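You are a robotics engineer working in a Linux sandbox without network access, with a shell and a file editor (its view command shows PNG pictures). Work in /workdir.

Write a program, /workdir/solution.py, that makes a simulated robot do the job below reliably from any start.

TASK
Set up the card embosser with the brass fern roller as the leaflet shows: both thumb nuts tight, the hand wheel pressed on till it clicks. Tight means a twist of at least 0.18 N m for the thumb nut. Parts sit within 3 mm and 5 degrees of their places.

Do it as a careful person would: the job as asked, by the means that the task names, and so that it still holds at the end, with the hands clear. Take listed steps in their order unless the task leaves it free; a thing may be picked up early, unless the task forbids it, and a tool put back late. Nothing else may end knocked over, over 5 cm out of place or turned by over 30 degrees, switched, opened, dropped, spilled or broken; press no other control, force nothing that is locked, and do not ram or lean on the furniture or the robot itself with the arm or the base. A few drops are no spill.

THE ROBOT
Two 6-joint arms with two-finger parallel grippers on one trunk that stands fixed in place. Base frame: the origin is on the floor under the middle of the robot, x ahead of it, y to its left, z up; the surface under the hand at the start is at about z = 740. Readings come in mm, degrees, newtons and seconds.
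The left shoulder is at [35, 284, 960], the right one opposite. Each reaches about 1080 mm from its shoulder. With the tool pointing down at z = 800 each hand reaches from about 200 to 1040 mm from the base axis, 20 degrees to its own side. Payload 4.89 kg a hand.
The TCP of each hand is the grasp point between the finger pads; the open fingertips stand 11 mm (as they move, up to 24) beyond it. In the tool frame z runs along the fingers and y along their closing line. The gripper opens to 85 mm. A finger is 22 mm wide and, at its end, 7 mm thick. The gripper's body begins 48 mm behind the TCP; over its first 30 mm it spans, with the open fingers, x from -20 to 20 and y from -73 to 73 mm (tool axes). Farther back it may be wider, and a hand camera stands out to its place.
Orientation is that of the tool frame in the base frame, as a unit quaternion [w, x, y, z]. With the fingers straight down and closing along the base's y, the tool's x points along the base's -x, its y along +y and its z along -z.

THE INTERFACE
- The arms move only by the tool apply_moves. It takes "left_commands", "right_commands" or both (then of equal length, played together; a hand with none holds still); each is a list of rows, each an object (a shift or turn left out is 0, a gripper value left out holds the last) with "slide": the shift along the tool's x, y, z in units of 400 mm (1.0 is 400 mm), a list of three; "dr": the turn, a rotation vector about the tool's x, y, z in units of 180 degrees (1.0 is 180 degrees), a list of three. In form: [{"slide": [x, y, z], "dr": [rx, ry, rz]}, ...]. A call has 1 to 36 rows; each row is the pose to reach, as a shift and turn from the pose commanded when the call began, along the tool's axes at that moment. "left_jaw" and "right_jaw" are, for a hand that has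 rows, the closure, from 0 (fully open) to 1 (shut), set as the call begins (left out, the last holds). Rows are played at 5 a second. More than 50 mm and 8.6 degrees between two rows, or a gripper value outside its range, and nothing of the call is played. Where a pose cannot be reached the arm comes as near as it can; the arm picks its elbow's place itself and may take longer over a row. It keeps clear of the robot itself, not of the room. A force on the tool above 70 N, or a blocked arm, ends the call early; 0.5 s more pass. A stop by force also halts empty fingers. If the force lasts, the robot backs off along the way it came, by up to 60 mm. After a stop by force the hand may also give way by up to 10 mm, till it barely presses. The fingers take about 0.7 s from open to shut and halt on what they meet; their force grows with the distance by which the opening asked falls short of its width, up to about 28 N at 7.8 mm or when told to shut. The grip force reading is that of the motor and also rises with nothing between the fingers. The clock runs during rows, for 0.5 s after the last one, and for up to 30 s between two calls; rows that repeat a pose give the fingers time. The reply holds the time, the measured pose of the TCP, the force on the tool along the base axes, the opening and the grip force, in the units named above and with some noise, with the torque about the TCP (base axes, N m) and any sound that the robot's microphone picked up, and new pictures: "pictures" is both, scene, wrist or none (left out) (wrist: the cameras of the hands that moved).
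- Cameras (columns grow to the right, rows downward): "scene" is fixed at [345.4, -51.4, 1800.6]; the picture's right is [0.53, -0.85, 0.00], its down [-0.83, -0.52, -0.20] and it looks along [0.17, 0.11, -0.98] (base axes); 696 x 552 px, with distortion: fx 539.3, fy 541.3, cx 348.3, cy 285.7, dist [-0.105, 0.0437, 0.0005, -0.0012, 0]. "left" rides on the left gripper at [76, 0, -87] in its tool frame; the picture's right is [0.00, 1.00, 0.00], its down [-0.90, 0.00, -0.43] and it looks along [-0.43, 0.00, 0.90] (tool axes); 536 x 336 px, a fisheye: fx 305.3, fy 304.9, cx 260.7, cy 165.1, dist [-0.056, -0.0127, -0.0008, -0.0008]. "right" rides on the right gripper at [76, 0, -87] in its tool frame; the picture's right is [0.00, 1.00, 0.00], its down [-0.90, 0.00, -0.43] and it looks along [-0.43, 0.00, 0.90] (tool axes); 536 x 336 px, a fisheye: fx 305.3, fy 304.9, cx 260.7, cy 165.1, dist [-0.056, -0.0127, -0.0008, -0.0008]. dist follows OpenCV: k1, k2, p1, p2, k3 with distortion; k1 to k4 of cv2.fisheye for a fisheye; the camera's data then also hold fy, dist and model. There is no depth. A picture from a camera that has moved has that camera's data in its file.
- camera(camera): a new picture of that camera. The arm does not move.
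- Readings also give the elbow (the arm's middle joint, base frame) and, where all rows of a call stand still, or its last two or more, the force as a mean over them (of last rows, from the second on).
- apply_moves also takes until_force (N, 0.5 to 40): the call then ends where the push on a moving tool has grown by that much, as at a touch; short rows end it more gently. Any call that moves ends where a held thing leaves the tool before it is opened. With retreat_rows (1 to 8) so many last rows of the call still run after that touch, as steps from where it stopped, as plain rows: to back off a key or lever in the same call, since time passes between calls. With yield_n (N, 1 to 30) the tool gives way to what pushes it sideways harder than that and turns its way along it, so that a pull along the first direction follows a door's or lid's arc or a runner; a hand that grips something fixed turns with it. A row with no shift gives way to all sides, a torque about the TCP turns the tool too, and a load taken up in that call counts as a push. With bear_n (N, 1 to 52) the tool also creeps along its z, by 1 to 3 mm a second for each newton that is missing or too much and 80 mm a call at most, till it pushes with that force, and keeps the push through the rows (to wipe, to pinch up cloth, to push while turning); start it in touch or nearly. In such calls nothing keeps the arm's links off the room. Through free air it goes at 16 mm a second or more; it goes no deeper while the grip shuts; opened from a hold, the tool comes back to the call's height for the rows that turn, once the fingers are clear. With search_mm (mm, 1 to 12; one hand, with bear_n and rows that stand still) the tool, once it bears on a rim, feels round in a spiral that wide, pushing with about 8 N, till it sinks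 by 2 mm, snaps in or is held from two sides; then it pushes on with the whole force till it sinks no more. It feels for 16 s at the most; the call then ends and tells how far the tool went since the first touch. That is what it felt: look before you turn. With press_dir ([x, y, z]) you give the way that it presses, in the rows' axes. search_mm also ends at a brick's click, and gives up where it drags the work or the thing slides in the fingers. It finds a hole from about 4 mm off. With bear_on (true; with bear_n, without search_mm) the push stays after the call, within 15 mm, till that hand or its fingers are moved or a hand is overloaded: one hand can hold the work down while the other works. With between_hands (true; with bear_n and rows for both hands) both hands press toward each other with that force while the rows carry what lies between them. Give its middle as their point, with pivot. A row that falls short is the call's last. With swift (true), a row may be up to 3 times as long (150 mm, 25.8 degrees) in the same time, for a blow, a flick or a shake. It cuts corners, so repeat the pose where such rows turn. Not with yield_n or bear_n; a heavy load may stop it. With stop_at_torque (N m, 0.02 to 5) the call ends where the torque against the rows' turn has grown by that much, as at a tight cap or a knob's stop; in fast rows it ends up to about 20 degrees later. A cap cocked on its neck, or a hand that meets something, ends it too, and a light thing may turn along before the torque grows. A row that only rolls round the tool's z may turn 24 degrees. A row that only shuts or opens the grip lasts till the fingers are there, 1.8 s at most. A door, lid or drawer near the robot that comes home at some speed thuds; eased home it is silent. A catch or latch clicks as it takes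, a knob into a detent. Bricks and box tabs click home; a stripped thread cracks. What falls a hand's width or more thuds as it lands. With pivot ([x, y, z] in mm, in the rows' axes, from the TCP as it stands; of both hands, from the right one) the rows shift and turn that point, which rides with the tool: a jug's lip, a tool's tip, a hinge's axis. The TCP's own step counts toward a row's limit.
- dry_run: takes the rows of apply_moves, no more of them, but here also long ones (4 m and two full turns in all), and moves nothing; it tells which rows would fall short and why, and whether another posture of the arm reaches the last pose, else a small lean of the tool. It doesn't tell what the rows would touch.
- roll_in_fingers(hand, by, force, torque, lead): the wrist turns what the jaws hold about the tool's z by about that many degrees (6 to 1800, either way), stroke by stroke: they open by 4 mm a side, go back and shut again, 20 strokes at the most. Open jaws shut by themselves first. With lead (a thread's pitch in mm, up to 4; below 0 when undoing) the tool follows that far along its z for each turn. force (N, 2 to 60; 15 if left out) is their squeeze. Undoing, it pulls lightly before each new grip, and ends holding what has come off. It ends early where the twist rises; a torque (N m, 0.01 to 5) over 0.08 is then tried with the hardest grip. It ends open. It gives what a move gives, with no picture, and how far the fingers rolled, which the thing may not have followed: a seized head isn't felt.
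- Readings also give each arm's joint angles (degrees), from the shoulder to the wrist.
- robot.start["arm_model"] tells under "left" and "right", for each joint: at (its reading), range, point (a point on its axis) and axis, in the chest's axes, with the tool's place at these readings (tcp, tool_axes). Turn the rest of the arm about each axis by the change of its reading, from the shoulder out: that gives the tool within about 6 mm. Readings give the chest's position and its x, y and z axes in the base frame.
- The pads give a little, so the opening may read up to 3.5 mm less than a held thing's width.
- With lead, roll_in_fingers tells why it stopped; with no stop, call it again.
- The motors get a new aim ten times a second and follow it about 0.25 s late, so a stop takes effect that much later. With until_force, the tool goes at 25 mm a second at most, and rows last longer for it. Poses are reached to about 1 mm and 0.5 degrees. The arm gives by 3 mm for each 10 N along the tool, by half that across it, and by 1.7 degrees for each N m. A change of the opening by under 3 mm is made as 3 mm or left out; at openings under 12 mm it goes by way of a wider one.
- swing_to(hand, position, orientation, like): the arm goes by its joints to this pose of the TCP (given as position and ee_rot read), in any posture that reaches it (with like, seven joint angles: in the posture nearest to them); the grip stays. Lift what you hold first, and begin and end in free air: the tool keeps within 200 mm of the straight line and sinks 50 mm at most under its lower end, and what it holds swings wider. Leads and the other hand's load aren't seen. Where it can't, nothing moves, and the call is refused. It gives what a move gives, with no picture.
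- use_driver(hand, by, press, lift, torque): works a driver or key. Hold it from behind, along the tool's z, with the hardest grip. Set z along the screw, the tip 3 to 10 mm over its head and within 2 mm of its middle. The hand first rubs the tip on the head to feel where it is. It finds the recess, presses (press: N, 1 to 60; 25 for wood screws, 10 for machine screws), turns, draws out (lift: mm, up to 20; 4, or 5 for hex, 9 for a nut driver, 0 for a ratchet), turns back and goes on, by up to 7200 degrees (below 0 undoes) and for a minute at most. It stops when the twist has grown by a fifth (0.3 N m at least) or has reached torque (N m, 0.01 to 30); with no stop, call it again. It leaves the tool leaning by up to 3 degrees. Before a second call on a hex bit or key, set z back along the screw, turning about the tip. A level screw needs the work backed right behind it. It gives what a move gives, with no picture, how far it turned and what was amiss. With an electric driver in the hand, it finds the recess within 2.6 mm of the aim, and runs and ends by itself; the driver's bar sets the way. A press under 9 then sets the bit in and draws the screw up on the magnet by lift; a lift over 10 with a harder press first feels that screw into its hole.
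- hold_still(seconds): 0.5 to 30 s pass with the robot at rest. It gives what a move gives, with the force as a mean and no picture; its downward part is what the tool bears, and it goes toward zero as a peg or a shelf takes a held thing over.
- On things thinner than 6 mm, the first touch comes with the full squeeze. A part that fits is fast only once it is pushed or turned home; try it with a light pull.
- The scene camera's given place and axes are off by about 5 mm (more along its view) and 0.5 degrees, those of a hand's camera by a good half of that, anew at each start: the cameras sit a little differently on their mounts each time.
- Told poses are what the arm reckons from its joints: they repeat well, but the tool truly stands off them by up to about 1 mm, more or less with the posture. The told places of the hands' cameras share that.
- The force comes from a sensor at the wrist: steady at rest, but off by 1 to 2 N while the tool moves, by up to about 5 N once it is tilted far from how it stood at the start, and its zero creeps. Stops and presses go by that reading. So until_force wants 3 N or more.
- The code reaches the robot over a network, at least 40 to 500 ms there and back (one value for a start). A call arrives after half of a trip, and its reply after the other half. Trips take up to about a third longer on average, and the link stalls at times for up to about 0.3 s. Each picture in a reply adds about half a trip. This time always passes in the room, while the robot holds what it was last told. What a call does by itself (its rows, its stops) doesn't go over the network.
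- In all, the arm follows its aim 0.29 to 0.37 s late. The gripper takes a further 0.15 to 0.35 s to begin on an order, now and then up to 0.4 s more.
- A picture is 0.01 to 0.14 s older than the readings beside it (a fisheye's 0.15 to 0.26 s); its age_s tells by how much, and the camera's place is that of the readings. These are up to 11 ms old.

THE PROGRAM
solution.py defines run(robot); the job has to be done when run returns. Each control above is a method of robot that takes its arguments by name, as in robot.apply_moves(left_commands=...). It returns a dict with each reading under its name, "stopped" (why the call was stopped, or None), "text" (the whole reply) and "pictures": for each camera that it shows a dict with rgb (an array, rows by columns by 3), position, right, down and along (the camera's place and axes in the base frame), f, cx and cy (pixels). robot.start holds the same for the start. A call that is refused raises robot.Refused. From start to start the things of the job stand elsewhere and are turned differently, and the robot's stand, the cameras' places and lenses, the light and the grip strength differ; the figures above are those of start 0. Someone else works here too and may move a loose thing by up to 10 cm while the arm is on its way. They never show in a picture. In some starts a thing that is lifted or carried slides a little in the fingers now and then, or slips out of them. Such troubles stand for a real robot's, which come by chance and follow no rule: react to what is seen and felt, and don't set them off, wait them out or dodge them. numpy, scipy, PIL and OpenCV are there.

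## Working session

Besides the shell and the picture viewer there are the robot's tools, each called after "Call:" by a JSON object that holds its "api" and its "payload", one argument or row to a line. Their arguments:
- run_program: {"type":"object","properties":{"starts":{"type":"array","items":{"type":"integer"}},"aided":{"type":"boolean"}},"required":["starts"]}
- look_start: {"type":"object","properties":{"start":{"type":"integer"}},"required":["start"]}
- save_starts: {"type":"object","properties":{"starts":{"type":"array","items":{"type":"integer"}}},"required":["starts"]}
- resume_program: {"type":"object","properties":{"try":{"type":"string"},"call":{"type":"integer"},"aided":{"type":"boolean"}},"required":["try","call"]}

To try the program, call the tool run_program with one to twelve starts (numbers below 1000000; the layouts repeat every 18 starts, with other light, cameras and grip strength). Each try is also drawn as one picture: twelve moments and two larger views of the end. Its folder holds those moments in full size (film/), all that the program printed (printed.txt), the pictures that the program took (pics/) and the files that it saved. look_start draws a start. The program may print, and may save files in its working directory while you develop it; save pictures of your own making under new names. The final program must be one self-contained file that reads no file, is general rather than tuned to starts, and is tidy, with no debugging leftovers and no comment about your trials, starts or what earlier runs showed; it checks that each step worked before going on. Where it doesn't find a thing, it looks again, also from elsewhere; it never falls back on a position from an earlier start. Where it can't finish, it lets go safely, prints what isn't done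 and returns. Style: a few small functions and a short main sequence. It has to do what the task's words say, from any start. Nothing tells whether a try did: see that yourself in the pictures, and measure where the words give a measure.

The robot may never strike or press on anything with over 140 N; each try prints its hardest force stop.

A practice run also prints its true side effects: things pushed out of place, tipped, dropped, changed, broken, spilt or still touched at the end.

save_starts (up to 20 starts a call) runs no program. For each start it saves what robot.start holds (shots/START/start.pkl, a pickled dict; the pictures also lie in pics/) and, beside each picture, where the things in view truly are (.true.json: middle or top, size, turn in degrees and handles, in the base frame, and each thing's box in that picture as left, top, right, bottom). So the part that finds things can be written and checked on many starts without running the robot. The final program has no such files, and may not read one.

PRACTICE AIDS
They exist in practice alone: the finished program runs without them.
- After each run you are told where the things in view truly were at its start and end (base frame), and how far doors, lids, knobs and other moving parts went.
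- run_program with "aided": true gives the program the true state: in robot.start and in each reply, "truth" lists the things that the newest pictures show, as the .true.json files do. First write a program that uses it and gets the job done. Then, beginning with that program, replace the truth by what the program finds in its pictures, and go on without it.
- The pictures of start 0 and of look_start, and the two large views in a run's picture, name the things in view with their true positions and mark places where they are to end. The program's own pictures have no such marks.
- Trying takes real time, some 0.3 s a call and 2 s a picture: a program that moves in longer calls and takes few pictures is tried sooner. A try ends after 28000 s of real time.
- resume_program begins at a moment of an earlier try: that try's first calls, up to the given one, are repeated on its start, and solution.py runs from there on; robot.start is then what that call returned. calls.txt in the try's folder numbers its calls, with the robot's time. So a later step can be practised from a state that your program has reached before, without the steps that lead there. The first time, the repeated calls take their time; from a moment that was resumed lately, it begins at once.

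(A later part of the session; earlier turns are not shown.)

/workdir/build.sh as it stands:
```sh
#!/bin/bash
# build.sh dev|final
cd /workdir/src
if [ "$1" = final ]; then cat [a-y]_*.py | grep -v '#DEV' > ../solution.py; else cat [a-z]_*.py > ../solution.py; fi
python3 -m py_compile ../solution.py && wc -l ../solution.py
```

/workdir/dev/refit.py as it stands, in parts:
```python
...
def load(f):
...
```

```bash
cd /workdir && cat > dev/endpics.py <<'EOF'
import sys,glob,json,cv2,numpy as np
rows=[]
for d in sorted(glob.glob(f'/workdir/runs/{sys.argv[1]}_start*')):
    f=sorted(glob.glob(d+'/pics/*.png'),key=lambda p:int(p.split('/')[-1].split('_')[0]))
    ims=[cv2.imread(p)[::-1,::-1][30:,90:-90].copy() for p in (f[-2],f[-1])]
    cv2.putText(ims[0],d[-3:],(5,25),0,0.8,(255,0,255),2)
    rows.append(np.hstack(ims))
while len(rows)%2: rows.append(rows[0]*0)
cv2.imwrite('/workdir/pics/end.png',np.vstack([np.hstack(rows[i:i+2]) for i in range(0,len(rows),2)]))
EOF
python3 dev/endpics.py 044
```

```text
(no output)
```

View /workdir/pics/end.png

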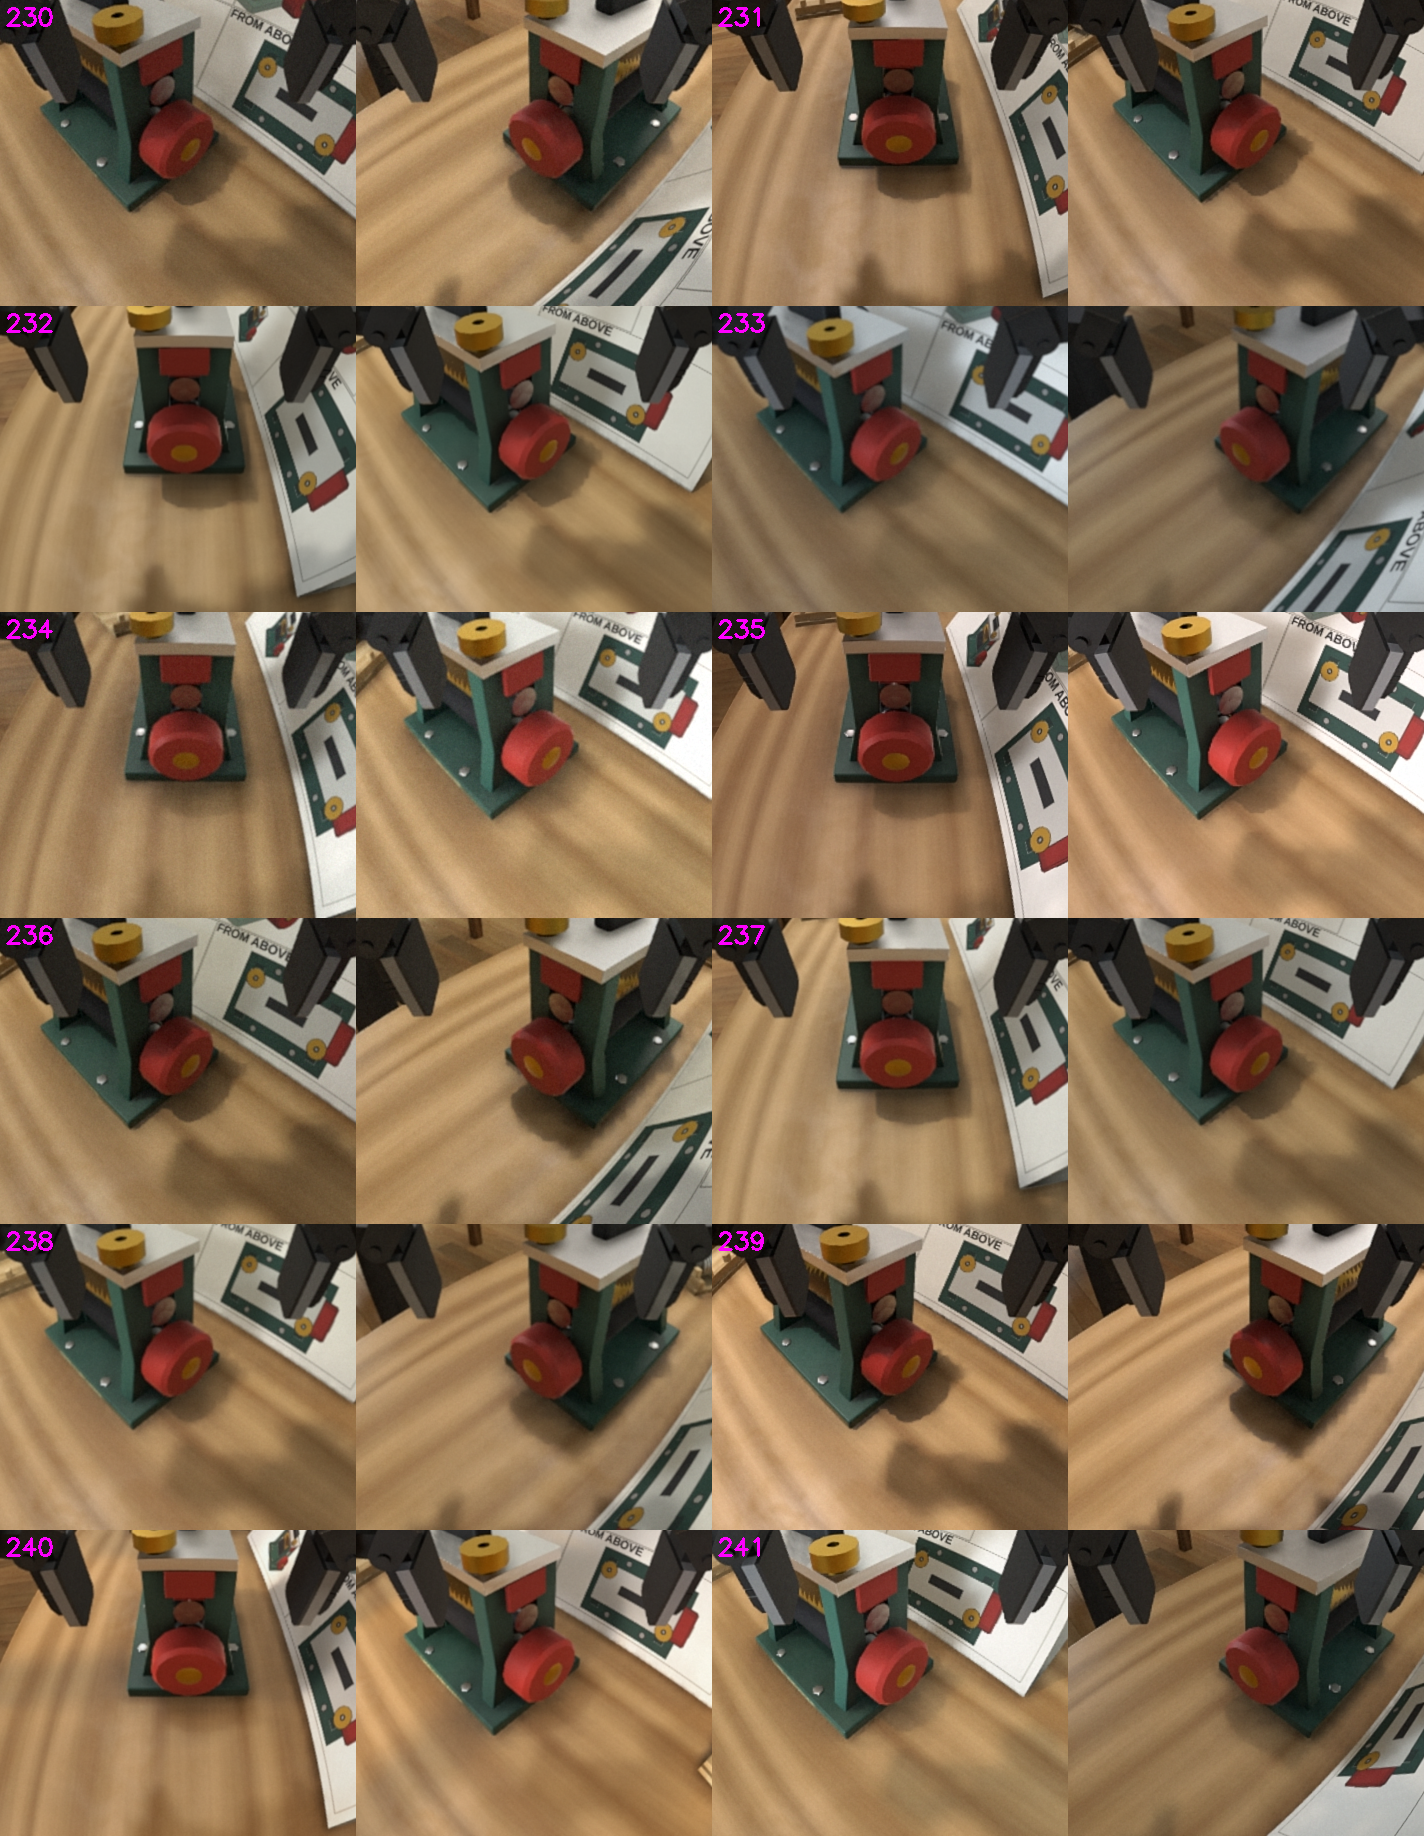

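```bash
cd /workdir && rm -rf src_047 && cp -r src src_047 && ./build.sh final && awk 'length>120' solution.py; grep -n " log(\|keep(\|dump(\|DEV\|open(\|pickle\|truth" solution.py; md5sum solution.py
```

```text
1419 ../solution.py
e3e2cd10d80cb3ab7494785c2156f95c  solution.py
```

Call:
{"api": "run_program", "payload": {
  "starts": [242,243,244,245,246,247,248,249,250,251,252,253]
}}

```text
start 242: the program ran to its end; ended at 1094 s after 384 calls; force stops 0; side effects: none; picture: runs/047_start242/film.png
truly, at the start (base frame, mm): rubber roller middle [733.0, 333.0, 772.0], turned -2.0 degrees; fern roller middle [805.0, 340.0, 772.0], turned -2.0 degrees; pressure block middle [682.0, -117.0, 752.0], turned -172.0 degrees; pressure block middle [764.0, -328.0, 752.0], turned 9.0 degrees; bridge plate middle [771.0, -218.0, 755.0], turned -98.0 degrees; thumb nut middle [955.0, -424.0, 747.0], turned -139.0 degrees; thumb nut middle [871.0, -368.0, 747.0], turned -11.0 degrees; hand wheel middle [1029.0, -285.0, 772.0], turned -168.0 degrees
truly, at the end (base frame, mm): rubber roller middle [785.0, -33.0, 784.0], turned 0.0 degrees; fern roller middle [785.0, -25.0, 820.0], turned 0.0 degrees; pressure block middle [785.0, 30.0, 842.0], turned 90.0 degrees; bridge plate middle [786.0, -25.0, 870.0], turned -90.0 degrees; thumb nut middle [765.0, -80.0, 870.0], turned -26.0 degrees; thumb nut middle [805.0, 30.0, 870.0], turned 109.0 degrees; hand wheel middle [785.0, -102.0, 784.0], turned -180.0 degrees; gift tray middle [655.0, 570.0, 760.0], turned -90.0 degrees
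Trying again: the thumb nut slipped out of the fingers.
A thumb nut is tight at 0.34 N m.
A thumb nut is tight at 0.33 N m.
The hand wheel has clicked home under 18 N.
The embosser is set up.

start 243: the program ran to its end; ended at 934 s after 334 calls; force stops 0; side effects: none; picture: runs/047_start243/film.png
truly, at the start (base frame, mm): rubber roller middle [546.0, 207.0, 772.0], turned -14.0 degrees; fern roller middle [618.0, 198.0, 772.0], turned -14.0 degrees; pressure block middle [642.0, -442.0, 752.0], turned -116.0 degrees; pressure block middle [581.0, -18.0, 752.0], turned 178.0 degrees; bridge plate middle [665.0, -346.0, 755.0], turned -153.0 degrees; thumb nut middle [836.0, -331.0, 747.0], turned -29.0 degrees; thumb nut middle [557.0, -91.0, 747.0], turned 104.0 degrees; hand wheel middle [913.0, -370.0, 772.0], turned -156.0 degrees; roller cradle middle [618.0, 197.0, 757.0], turned -104.0 degrees; ribbed roller middle [687.0, 180.0, 772.0], turned -14.0 degrees
truly, at the end (base frame, mm): rubber roller middle [685.0, -83.0, 784.0], turned 0.0 degrees; fern roller middle [685.0, -75.0, 820.0], turned 0.0 degrees; pressure block middle [685.0, -130.0, 842.0], turned -90.0 degrees; bridge plate middle [685.0, -76.0, 870.0], turned -90.0 degrees; thumb nut middle [665.0, -130.0, 870.0], turned 68.0 degrees; thumb nut middle [705.0, -20.0, 870.0], turned -113.0 degrees; hand wheel middle [685.0, -152.0, 784.0], turned 180.0 degrees; gift tray middle [555.0, 520.0, 760.0], turned -90.0 degrees; orange sock middle [544.0, 729.0, 746.0], its own corners (two of the hem, then the upper outer ends) [[442.0, 833.0, 747.0], [504.0, 676.0, 747.0], [678.0, 656.0, 748.0], [681.0, 713.0, 749.0]], the middle of its top edge [522.0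, 747.0, 743.0], 100% lying open
A thumb nut is tight at 0.32 N m.
A thumb nut is tight at 0.34 N m.
The hand wheel has clicked home under 22 N.
The embosser is set up.

start 244: the program ran to its end; ended at 801 s after 340 calls; force stops 0; side effects: none; picture: runs/047_start244/film.png
truly, at the start (base frame, mm): rubber roller middle [704.0, 424.0, 772.0], turned -1.0 degrees; fern roller middle [776.0, 432.0, 772.0], turned -1.0 degrees; pressure block middle [572.0, 323.0, 752.0], turned 75.0 degrees; pressure block middle [535.0, -280.0, 752.0], turned 120.0 degrees; bridge plate middle [678.0, -150.0, 755.0], turned -128.0 degrees; thumb nut middle [834.0, -227.0, 747.0], turned 59.0 degrees; thumb nut middle [584.0, 136.0, 747.0], turned -106.0 degrees; hand wheel middle [844.0, -131.0, 772.0], turned -176.0 degrees; chock block middle [843.0, -131.0, 746.0], turned -86.0 degrees; embosser leaflet middle [880.0, 124.0, 873.0], turned -91.0 degrees
truly, at the end (base frame, mm): rubber roller middle [685.0, 117.0, 784.0], turned 0.0 degrees; fern roller middle [685.0, 125.0, 820.0], turned 0.0 degrees; pressure block middle [685.0, 180.0, 842.0], turned 90.0 degrees; pressure block middle [685.0, 70.0, 842.0], turned 90.0 degrees; bridge plate middle [686.0, 125.0, 870.0], turned -90.0 degrees; thumb nut middle [665.0, 70.0, 870.0], turned -147.0 degrees; thumb nut middle [705.0, 180.0, 870.0], turned 17.0 degrees; hand wheel middle [685.0, 48.0, 784.0], turned 180.0 degrees; yellow t-shirt middle [583.0, -596.0, 762.0], its own corners (two of the hem, then the upper outer ends) [[564.0, -648.0, 743.0], [582.0, -589.0, 742.0], [650.0, -617.0, 741.0], [471.0, -546.0, 741.0]], the middle of its top edge [591.0, -539.0, 742.0], 22%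 lying open; gift tray middle [555.0, 720.0, 760.0], turned -90.0 degrees
A thumb nut is tight at 0.41 N m.
A thumb nut is tight at 0.34 N m.
The hand wheel has clicked home under 22 N.
The embosser is set up.

start 245: the program ran to its end; ended at 837 s after 344 calls; force stops 0; side effects: none; picture: runs/047_start245/film.png
truly, at the start (base frame, mm): rubber roller middle [706.0, 290.0, 772.0], turned 4.0 degrees; fern roller middle [777.0, 303.0, 772.0], turned 4.0 degrees; pressure block middle [796.0, 120.0, 752.0], turned 165.0 degrees; pressure block middle [854.0, -399.0, 752.0], turned 78.0 degrees; bridge plate middle [691.0, -299.0, 755.0], turned 70.0 degrees; thumb nut middle [797.0, -172.0, 747.0], turned 2.0 degrees; thumb nut middle [806.0, -330.0, 747.0], turned -115.0 degrees; hand wheel middle [917.0, -294.0, 772.0], turned -151.0 degrees; roller cradle middle [778.0, 303.0, 757.0], turned -86.0 degrees; chock block middle [915.0, -295.0, 746.0], turned -61.0 degrees
truly, at the end (base frame, mm): rubber roller middle [835.0, -33.0, 784.0], turned 0.0 degrees; fern roller middle [835.0, -24.0, 820.0], turned 0.0 degrees; bridge plate middle [835.0, -26.0, 870.0], turned 90.0 degrees; thumb nut middle [855.0, 30.0, 870.0], turned 109.0 degrees; thumb nut middle [815.0, -80.0, 870.0], turned -27.0 degrees; hand wheel middle [835.0, -102.0, 784.0], turned 0.0 degrees; gift tray middle [705.0, 570.0, 760.0], turned -90.0 degrees
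A thumb nut is tight at 0.36 N m.
A thumb nut is tight at 0.35 N m.
The hand wheel has clicked home under 22 N.
The embosser is set up.

start 246: the program ran to its end; ended at 882 s after 339 calls; force stops 0; side effects: none; picture: runs/047_start246/film.png
truly, at the start (base frame, mm): rubber roller middle [701.0, 349.0, 772.0], turned 8.0 degrees; fern roller middle [771.0, 367.0, 772.0], turned 8.0 degrees; pressure block middle [578.0, -48.0, 752.0], turned 129.0 degrees; pressure block middle [728.0, -197.0, 752.0], turned -151.0 degrees; bridge plate middle [690.0, -338.0, 755.0], turned 93.0 degrees; thumb nut middle [558.0, 60.0, 747.0], turned 134.0 degrees; thumb nut middle [653.0, -211.0, 747.0], turned 137.0 degrees; hand wheel middle [860.0, -238.0, 772.0], turned 170.0 degrees; roller cradle middle [772.0, 367.0, 757.0], turned -82.0 degrees; embosser leaflet middle [864.0, 26.0, 873.0], turned -88.0 degrees; ribbed roller middle [843.0, 377.0, 772.0], turned 8.0 degrees
truly, at the end (base frame, mm): rubber roller middle [685.0, 17.0, 784.0], turned 0.0 degrees; fern roller middle [685.0, 25.0, 820.0], turned 0.0 degrees; pressure block middle [685.0, -30.0, 842.0], turned -90.0 degrees; bridge plate middle [685.0, 24.0, 870.0], turned -90.0 degrees; thumb nut middle [705.0, 80.0, 870.0], turned -130.0 degrees; thumb nut middle [665.0, -30.0, 870.0], turned -115.0 degrees; hand wheel middle [685.0, -52.0, 784.0], turned 0.0 degrees; gift tray middle [555.0, 620.0, 760.0], turned -90.0 degrees; yellow t-shirt middle [583.0, -696.0, 762.0], its own corners (two of the hem, then the upper outer ends) [[564.0, -748.0, 743.0], [582.0, -689.0, 742.0], [650.0, -717.0, 741.0], [471.0, -646.0, 741.0]], the middle of its top edge [591.0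, -639.0, 742.0], 22% lying open
A thumb nut is tight at 0.33 N m.
A thumb nut is tight at 0.34 N m.
The hand wheel has clicked home under 22 N.
The embosser is set up.

start 247: the program ran to its end; ended at 864 s after 351 calls; force stops 0; side effects: none; picture: runs/047_start247/film.png
truly, at the start (base frame, mm): rubber roller middle [625.0, 225.0, 772.0], turned 27.0 degrees; fern roller middle [685.0, 266.0, 772.0], turned 27.0 degrees; pressure block middle [828.0, -195.0, 752.0], turned -158.0 degrees; pressure block middle [731.0, -312.0, 752.0], turned 11.0 degrees; bridge plate middle [680.0, -206.0, 755.0], turned -107.0 degrees; thumb nut middle [978.0, -260.0, 747.0], turned -16.0 degrees; thumb nut middle [640.0, -58.0, 747.0], turned -131.0 degrees; hand wheel middle [906.0, -215.0, 772.0], turned 152.0 degrees; roller cradle middle [686.0, 266.0, 757.0], turned -63.0 degrees; ribbed roller middle [749.0, 299.0, 772.0], turned 27.0 degrees
truly, at the end (base frame, mm): rubber roller middle [735.0, 17.0, 784.0], turned 0.0 degrees; fern roller middle [735.0, 26.0, 820.0], turned 0.0 degrees; pressure block middle [735.0, 80.0, 842.0], turned 90.0 degrees; pressure block middle [735.0, -30.0, 842.0], turned 90.0 degrees; bridge plate middle [735.0, 25.0, 870.0], turned -90.0 degrees; thumb nut middle [715.0, -30.0, 870.0], turned 68.0 degrees; thumb nut middle [755.0, 80.0, 870.0], turned 6.0 degrees; hand wheel middle [735.0, -52.0, 784.0], turned 0.0 degrees; gift tray middle [605.0, 620.0, 760.0], turned -90.0 degrees; yellow t-shirt middle [633.0, -696.0, 762.0], its own corners (two of the hem, then the upper outer ends) [[614.0, -748.0, 743.0], [632.0, -689.0, 742.0], [700.0, -717.0, 741.0], [521.0, -646.0, 741.0]],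 the middle of its top edge [641.0, -639.0, 742.0], 22% lying open; roller cradle middle [686.0, 266.0, 757.0], turned -63.0 degrees
A thumb nut is tight at 0.36 N m.
A thumb nut is tight at 0.32 N m.
The hand wheel has clicked home under 22 N.
The embosser is set up.

start 248: the program ran to its end; ended at 830 s after 334 calls; force stops 0; side effects: none; picture: runs/047_start248/film.png
truly, at the start (base frame, mm): rubber roller middle [682.0, 323.0, 772.0], turned 2.0 degrees; fern roller middle [754.0, 335.0, 772.0], turned 2.0 degrees; pressure block middle [889.0, -417.0, 752.0], turned -40.0 degrees; pressure block middle [641.0, 86.0, 752.0], turned 53.0 degrees; bridge plate middle [710.0, -368.0, 755.0], turned -11.0 degrees; thumb nut middle [750.0, -157.0, 747.0], turned 27.0 degrees; thumb nut middle [612.0, -5.0, 747.0], turned 157.0 degrees; hand wheel middle [871.0, -303.0, 772.0], turned 176.0 degrees; chock block middle [870.0, -303.0, 746.0], turned -94.0 degrees
truly, at the end (base frame, mm): rubber roller middle [735.0, -33.0, 784.0], turned 0.0 degrees; fern roller middle [735.0, -25.0, 820.0], turned 0.0 degrees; pressure block middle [735.0, -80.0, 842.0], turned -90.0 degrees; bridge plate middle [735.0, -25.0, 870.0], turned 90.0 degrees; thumb nut middle [715.0, -80.0, 870.0], turned -26.0 degrees; thumb nut middle [755.0, 30.0, 870.0], turned -70.0 degrees; hand wheel middle [735.0, -102.0, 784.0], turned 0.0 degrees; gift tray middle [605.0, 570.0, 760.0], turned -90.0 degrees; yellow t-shirt middle [633.0, -746.0, 762.0], its own corners (two of the hem, then the upper outer ends) [[614.0, -798.0, 743.0], [632.0, -739.0, 742.0], [700.0, -767.0, 741.0], [521.0, -696.0, 741.0]], the middle of its top edge [641.0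, -689.0, 742.0], 22% lying open
A thumb nut is tight at 0.32 N m.
A thumb nut is tight at 0.36 N m.
The hand wheel has clicked home under 22 N.
The embosser is set up.

start 249: the program ran to its end; ended at 853 s after 353 calls; force stops 0; side effects: none; picture: runs/047_start249/film.png
truly, at the start (base frame, mm): rubber roller middle [695.0, 338.0, 772.0], turned 10.0 degrees; fern roller middle [765.0, 359.0, 772.0], turned 10.0 degrees; pressure block middle [759.0, 192.0, 752.0], turned -84.0 degrees; pressure block middle [1008.0, -287.0, 752.0], turned -30.0 degrees; bridge plate middle [785.0, -80.0, 755.0], turned -58.0 degrees; thumb nut middle [735.0, -251.0, 747.0], turned 29.0 degrees; thumb nut middle [891.0, -208.0, 747.0], turned -23.0 degrees; hand wheel middle [1027.0, -221.0, 772.0], turned 164.0 degrees; roller cradle middle [765.0, 360.0, 757.0], turned -80.0 degrees; ribbed roller middle [835.0, 372.0, 772.0], turned 10.0 degrees
truly, at the end (base frame, mm): rubber roller middle [835.0, 67.0, 784.0], turned 0.0 degrees; fern roller middle [835.0, 76.0, 820.0], turned 0.0 degrees; pressure block middle [835.0, 130.0, 842.0], turned -90.0 degrees; bridge plate middle [834.0, 75.0, 870.0], turned -90.0 degrees; thumb nut middle [815.0, 20.0, 870.0], turned 108.0 degrees; thumb nut middle [855.0, 130.0, 870.0], turned 112.0 degrees; hand wheel middle [835.0, -2.0, 784.0], turned -180.0 degrees
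A thumb nut is tight at 0.33 N m.
A thumb nut is tight at 0.37 N m.
The hand wheel has clicked home under 22 N.
The embosser is set up.

start 250: the program ran to its end; ended at 1181 s after 434 calls; force stops 0; side effects: none; picture: runs/047_start250/film.png
truly, at the start (base frame, mm): rubber roller middle [777.0, 378.0, 772.0], turned -5.0 degrees; fern roller middle [850.0, 380.0, 772.0], turned -5.0 degrees; pressure block middle [739.0, -259.0, 752.0], turned -80.0 degrees; pressure block middle [817.0, -168.0, 752.0], turned 112.0 degrees; bridge plate middle [903.0, -310.0, 755.0], turned 92.0 degrees; thumb nut middle [783.0, -372.0, 747.0], turned 60.0 degrees; thumb nut middle [711.0, -40.0, 747.0], turned -44.0 degrees; hand wheel middle [1024.0, -285.0, 772.0], turned -148.0 degrees; roller cradle middle [850.0, 380.0, 757.0], turned -95.0 degrees
truly, at the end (base frame, mm): rubber roller middle [835.0, 17.0, 784.0], turned 0.0 degrees; fern roller middle [835.0, 25.0, 820.0], turned 0.0 degrees; pressure block middle [835.0, 80.0, 842.0], turned 90.0 degrees; bridge plate middle [835.0, 24.0, 870.0], turned -90.0 degrees; thumb nut middle [815.0, -30.0, 870.0], turned -156.0 degrees; thumb nut middle [855.0, 80.0, 870.0], turned -54.0 degrees; hand wheel middle [835.0, -52.0, 784.0], turned -180.0 degrees; gift tray middle [705.0, 620.0, 760.0], turned -90.0 degrees
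Trying again: the thumb nut slipped out of the fingers.
Trying again: the thumb nut slipped out of the fingers.
Trying again: the thumb nut slipped out of the fingers.
A thumb nut is tight at 0.34 N m.
Trying again: the thumb nut slipped out of the fingers.
A thumb nut is tight at 0.33 N m.
The hand wheel has clicked home under 18 N.
The embosser is set up.

start 251: the program ran to its end; ended at 846 s after 324 calls; force stops 0; side effects: none; picture: runs/047_start251/film.png
truly, at the start (base frame, mm): rubber roller middle [694.0, 435.0, 772.0], turned -1.0 degrees; fern roller middle [766.0, 443.0, 772.0], turned -1.0 degrees; pressure block middle [530.0, 89.0, 752.0], turned -39.0 degrees; pressure block middle [659.0, 193.0, 752.0], turned -148.0 degrees; bridge plate middle [593.0, -179.0, 755.0], turned 75.0 degrees; thumb nut middle [714.0, -279.0, 747.0], turned -111.0 degrees; thumb nut middle [776.0, -264.0, 747.0], turned 80.0 degrees; hand wheel middle [771.0, -209.0, 772.0], turned -180.0 degrees; roller cradle middle [767.0, 443.0, 757.0], turned -91.0 degrees; ribbed roller middle [838.0, 442.0, 772.0], turned -1.0 degrees; embosser leaflet middle [856.0, 54.0, 873.0], turned -87.0 degrees
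truly, at the end (base frame, mm): rubber roller middle [685.0, 67.0, 784.0], turned 0.0 degrees; fern roller middle [685.0, 75.0, 820.0], turned 0.0 degrees; pressure block middle [685.0, 20.0, 842.0], turned -90.0 degrees; pressure block middle [685.0, 130.0, 842.0], turned -90.0 degrees; bridge plate middle [685.0, 75.0, 870.0], turned 90.0 degrees; thumb nut middle [665.0, 20.0, 870.0], turned 35.0 degrees; thumb nut middle [705.0, 130.0, 870.0], turned 168.0 degrees; hand wheel middle [685.0, -2.0, 784.0], turned -180.0 degrees; yellow t-shirt middle [583.0, -646.0, 762.0], its own corners (two of the hem, then the upper outer ends) [[564.0, -698.0, 743.0], [582.0, -639.0, 742.0], [650.0, -667.0, 741.0], [471.0, -596.0, 741.0]], the middle of its top edge [591.0, -589.0, 742.0], 22% lying open; gift tray middle [555.0, 670.0, 760.0], turned -90.0 degrees
A thumb nut is tight at 0.37 N m.
A thumb nut is tight at 0.33 N m.
The hand wheel has clicked home under 22 N.
The embosser is set up.

start 252: the program ran to its end; ended at 816 s after 340 calls; force stops 0; side effects: none; picture: runs/047_start252/film.png
truly, at the start (base frame, mm): rubber roller middle [578.0, 313.0, 772.0], turned 31.0 degrees; fern roller middle [635.0, 357.0, 772.0], turned 31.0 degrees; pressure block middle [580.0, -271.0, 752.0], turned -101.0 degrees; pressure block middle [823.0, -256.0, 752.0], turned 67.0 degrees; bridge plate middle [568.0, 70.0, 755.0], turned 99.0 degrees; thumb nut middle [667.0, -181.0, 747.0], turned 134.0 degrees; thumb nut middle [562.0, -161.0, 747.0], turned 81.0 degrees; hand wheel middle [833.0, -182.0, 772.0], turned -142.0 degrees; roller cradle middle [636.0, 357.0, 757.0], turned -59.0 degrees
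truly, at the end (base frame, mm): rubber roller middle [685.0, 67.0, 784.0], turned 0.0 degrees; fern roller middle [685.0, 76.0, 820.0], turned 0.0 degrees; pressure block middle [685.0, 20.0, 842.0], turned -90.0 degrees; bridge plate middle [685.0, 75.0, 870.0], turned 90.0 degrees; thumb nut middle [705.0, 130.0, 870.0], turned -102.0 degrees; thumb nut middle [665.0, 20.0, 870.0], turned -144.0 degrees; hand wheel middle [685.0, -2.0, 784.0], turned -180.0 degrees; yellow t-shirt middle [583.0, -646.0, 762.0], its own corners (two of the hem, then the upper outer ends) [[564.0, -698.0, 743.0], [582.0, -639.0, 742.0], [650.0, -667.0, 741.0], [471.0, -596.0, 741.0]], the middle of its top edge [591.0, -589.0, 742.0], 22% lying open; roller cradle middle [636.0, 357.0, 757.0], turned -59.0 degrees; gift tray middle [555.0, 670.0, 760.0], turned -90.0 degrees; ribbed roller middle [697.0, 394.0, 772.0], turned 31.0 degrees
A thumb nut is tight at 0.35 N m.
Trying again: the thumb nut slipped out of the fingers.
A thumb nut is tight at 0.33 N m.
The hand wheel has clicked home under 22 N.
The embosser is set up.

start 253: the program ran to its end; ended at 952 s after 365 calls; force stops 0; side effects: none; picture: runs/047_start253/film.png
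truly, at the start (base frame, mm): rubber roller middle [593.0, 364.0, 772.0], turned 5.0 degrees; fern roller middle [664.0, 378.0, 772.0], turned 5.0 degrees; pressure block middle [598.0, 72.0, 752.0], turned -75.0 degrees; pressure block middle [768.0, -104.0, 752.0], turned 53.0 degrees; bridge plate middle [674.0, -153.0, 755.0], turned 82.0 degrees; thumb nut middle [610.0, -22.0, 747.0], turned 121.0 degrees; thumb nut middle [604.0, -324.0, 747.0], turned -116.0 degrees; hand wheel middle [846.0, -271.0, 772.0], turned 141.0 degrees; ribbed roller middle [736.0, 384.0, 772.0], turned 5.0 degrees; roller cradle middle [665.0, 378.0, 757.0], turned -85.0 degrees; chock block middle [845.0, -270.0, 746.0], turned -129.0 degrees
truly, at the end (base frame, mm): rubber roller middle [735.0, 67.0, 784.0], turned 0.0 degrees; fern roller middle [735.0, 75.0, 820.0], turned 0.0 degrees; pressure block middle [735.0, 20.0, 842.0], turned 90.0 degrees; bridge plate middle [735.0, 75.0, 870.0], turned 90.0 degrees; thumb nut middle [755.0, 130.0, 870.0], turned -116.0 degrees; thumb nut middle [715.0, 20.0, 870.0], turned 17.0 degrees; hand wheel middle [735.0, -2.0, 784.0], turned -180.0 degrees; roller cradle middle [665.0, 378.0, 757.0], turned -85.0 degrees; yellow t-shirt middle [633.0, -646.0, 762.0], its own corners (two of the hem, then the upper outer ends) [[614.0, -698.0, 743.0], [632.0, -639.0, 742.0], [700.0, -667.0, 741.0], [521.0, -596.0, 741.0]], the middle of its top edge [641.0, -589.0, 742.0], 22% lying open; gift tray middle [605.0, 670.0, 760.0], turned -90.0 degrees; ribbed roller middle [736.0, 384.0, 772.0], turned 5.0 degrees
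Trying again: the thumb nut slipped out of the fingers.
A thumb nut is tight at 0.35 N m.
Trying again: the thumb nut is no longer where it was.
Trying again: the thumb nut slipped out of the fingers.
A thumb nut is tight at 0.38 N m.
The hand wheel has clicked home under 22 N.
The embosser is set up.
```

```bash
cd /workdir && cat > dev/endpics2.py <<'EOF'
import sys,glob,json,cv2,numpy as np
F={242:(785,-25),243:(685,-75),244:(685,125),245:(835,-25),246:(685,25),247:(735,25),248:(735,-25),249:(835,75),250:(835,25),251:(685,75),252:(685,75),253:(735,75)}
rows=[]
for d in sorted(glob.glob(f'/workdir/runs/{sys.argv[1]}_start*')):
    X,Y=F[int(d[-3:])]
    fs=sorted((p for p in glob.glob(d+'/pics/*.png') if 'scene' not in p),key=lambda p:int(p.split('/')[-1].split('_')[0]))
    ims=[]
    for side in (1,-1):
        P=np.array([X,Y+side*60,842.])
        for p in fs[::-1]:
            c=json.load(open(p[:-3]+'json')); e=np.array(c['position']); v=P-e
            q=np.array([v@c[k] for k in('right','down','along')])
            if side*(e-P)[1]>0.33*np.linalg.norm(v) and q[2]>0.85*np.linalg.norm(v) and np.linalg.norm(v)<400:
                r=np.hypot(*q[:2]); u=(np.array([c['cx'],c['cy']])+q[:2]/r*np.arctan2(r,q[2])*c['f']).astype(int)
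                im=np.pad(cv2.imread(p),((90,90),(90,90),(0,0)))[u[1]:u[1]+180,u[0]:u[0]+180][::-1,::-1]
                im=cv2.resize(im,None,fx=1.4,fy=1.4); cv2.putText(im,f"{d[-3:]} {'L' if side>0 else 'R'} {p.split('/')[-1][:3]}",(4,20),0,0.6,(255,0,255),2); ims.append(im); break
        else: ims.append(np.zeros((252,252,3),np.uint8))
    rows.append(np.hstack(ims))
cv2.imwrite('/workdir/pics/end2.png',np.vstack([np.hstack(rows[i:i+3]) for i in range(0,12,3)]))
EOF
python3 dev/endpics2.py 047; cmp solution.py runs/047_start242/solution.py && echo same
```

```text
same
```

View /workdir/pics/end2.png

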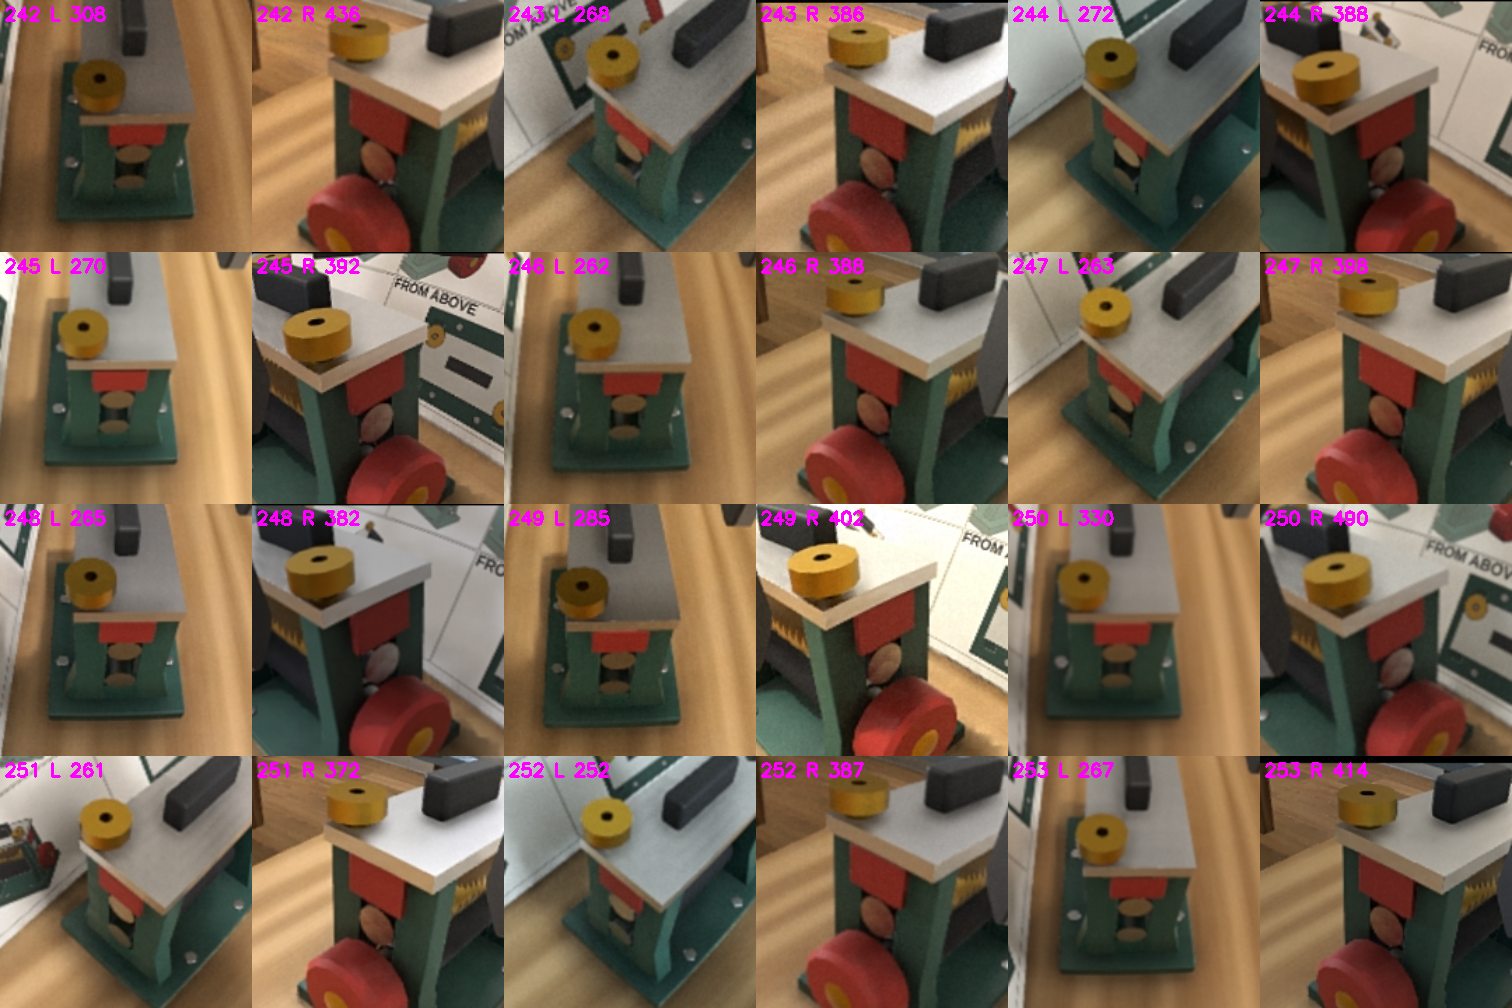

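View /workdir/runs/047_start250/film.png

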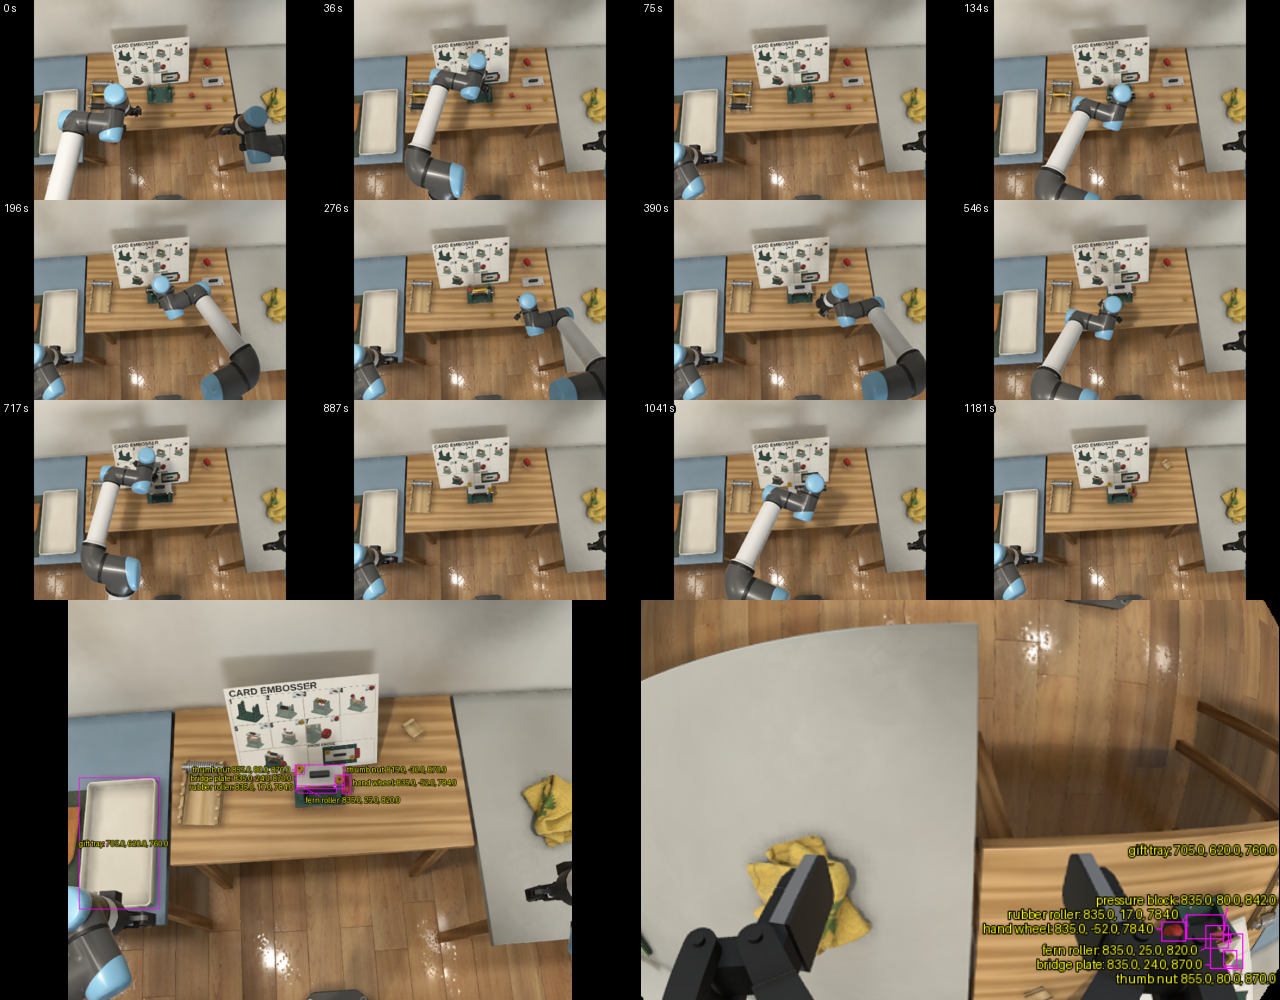

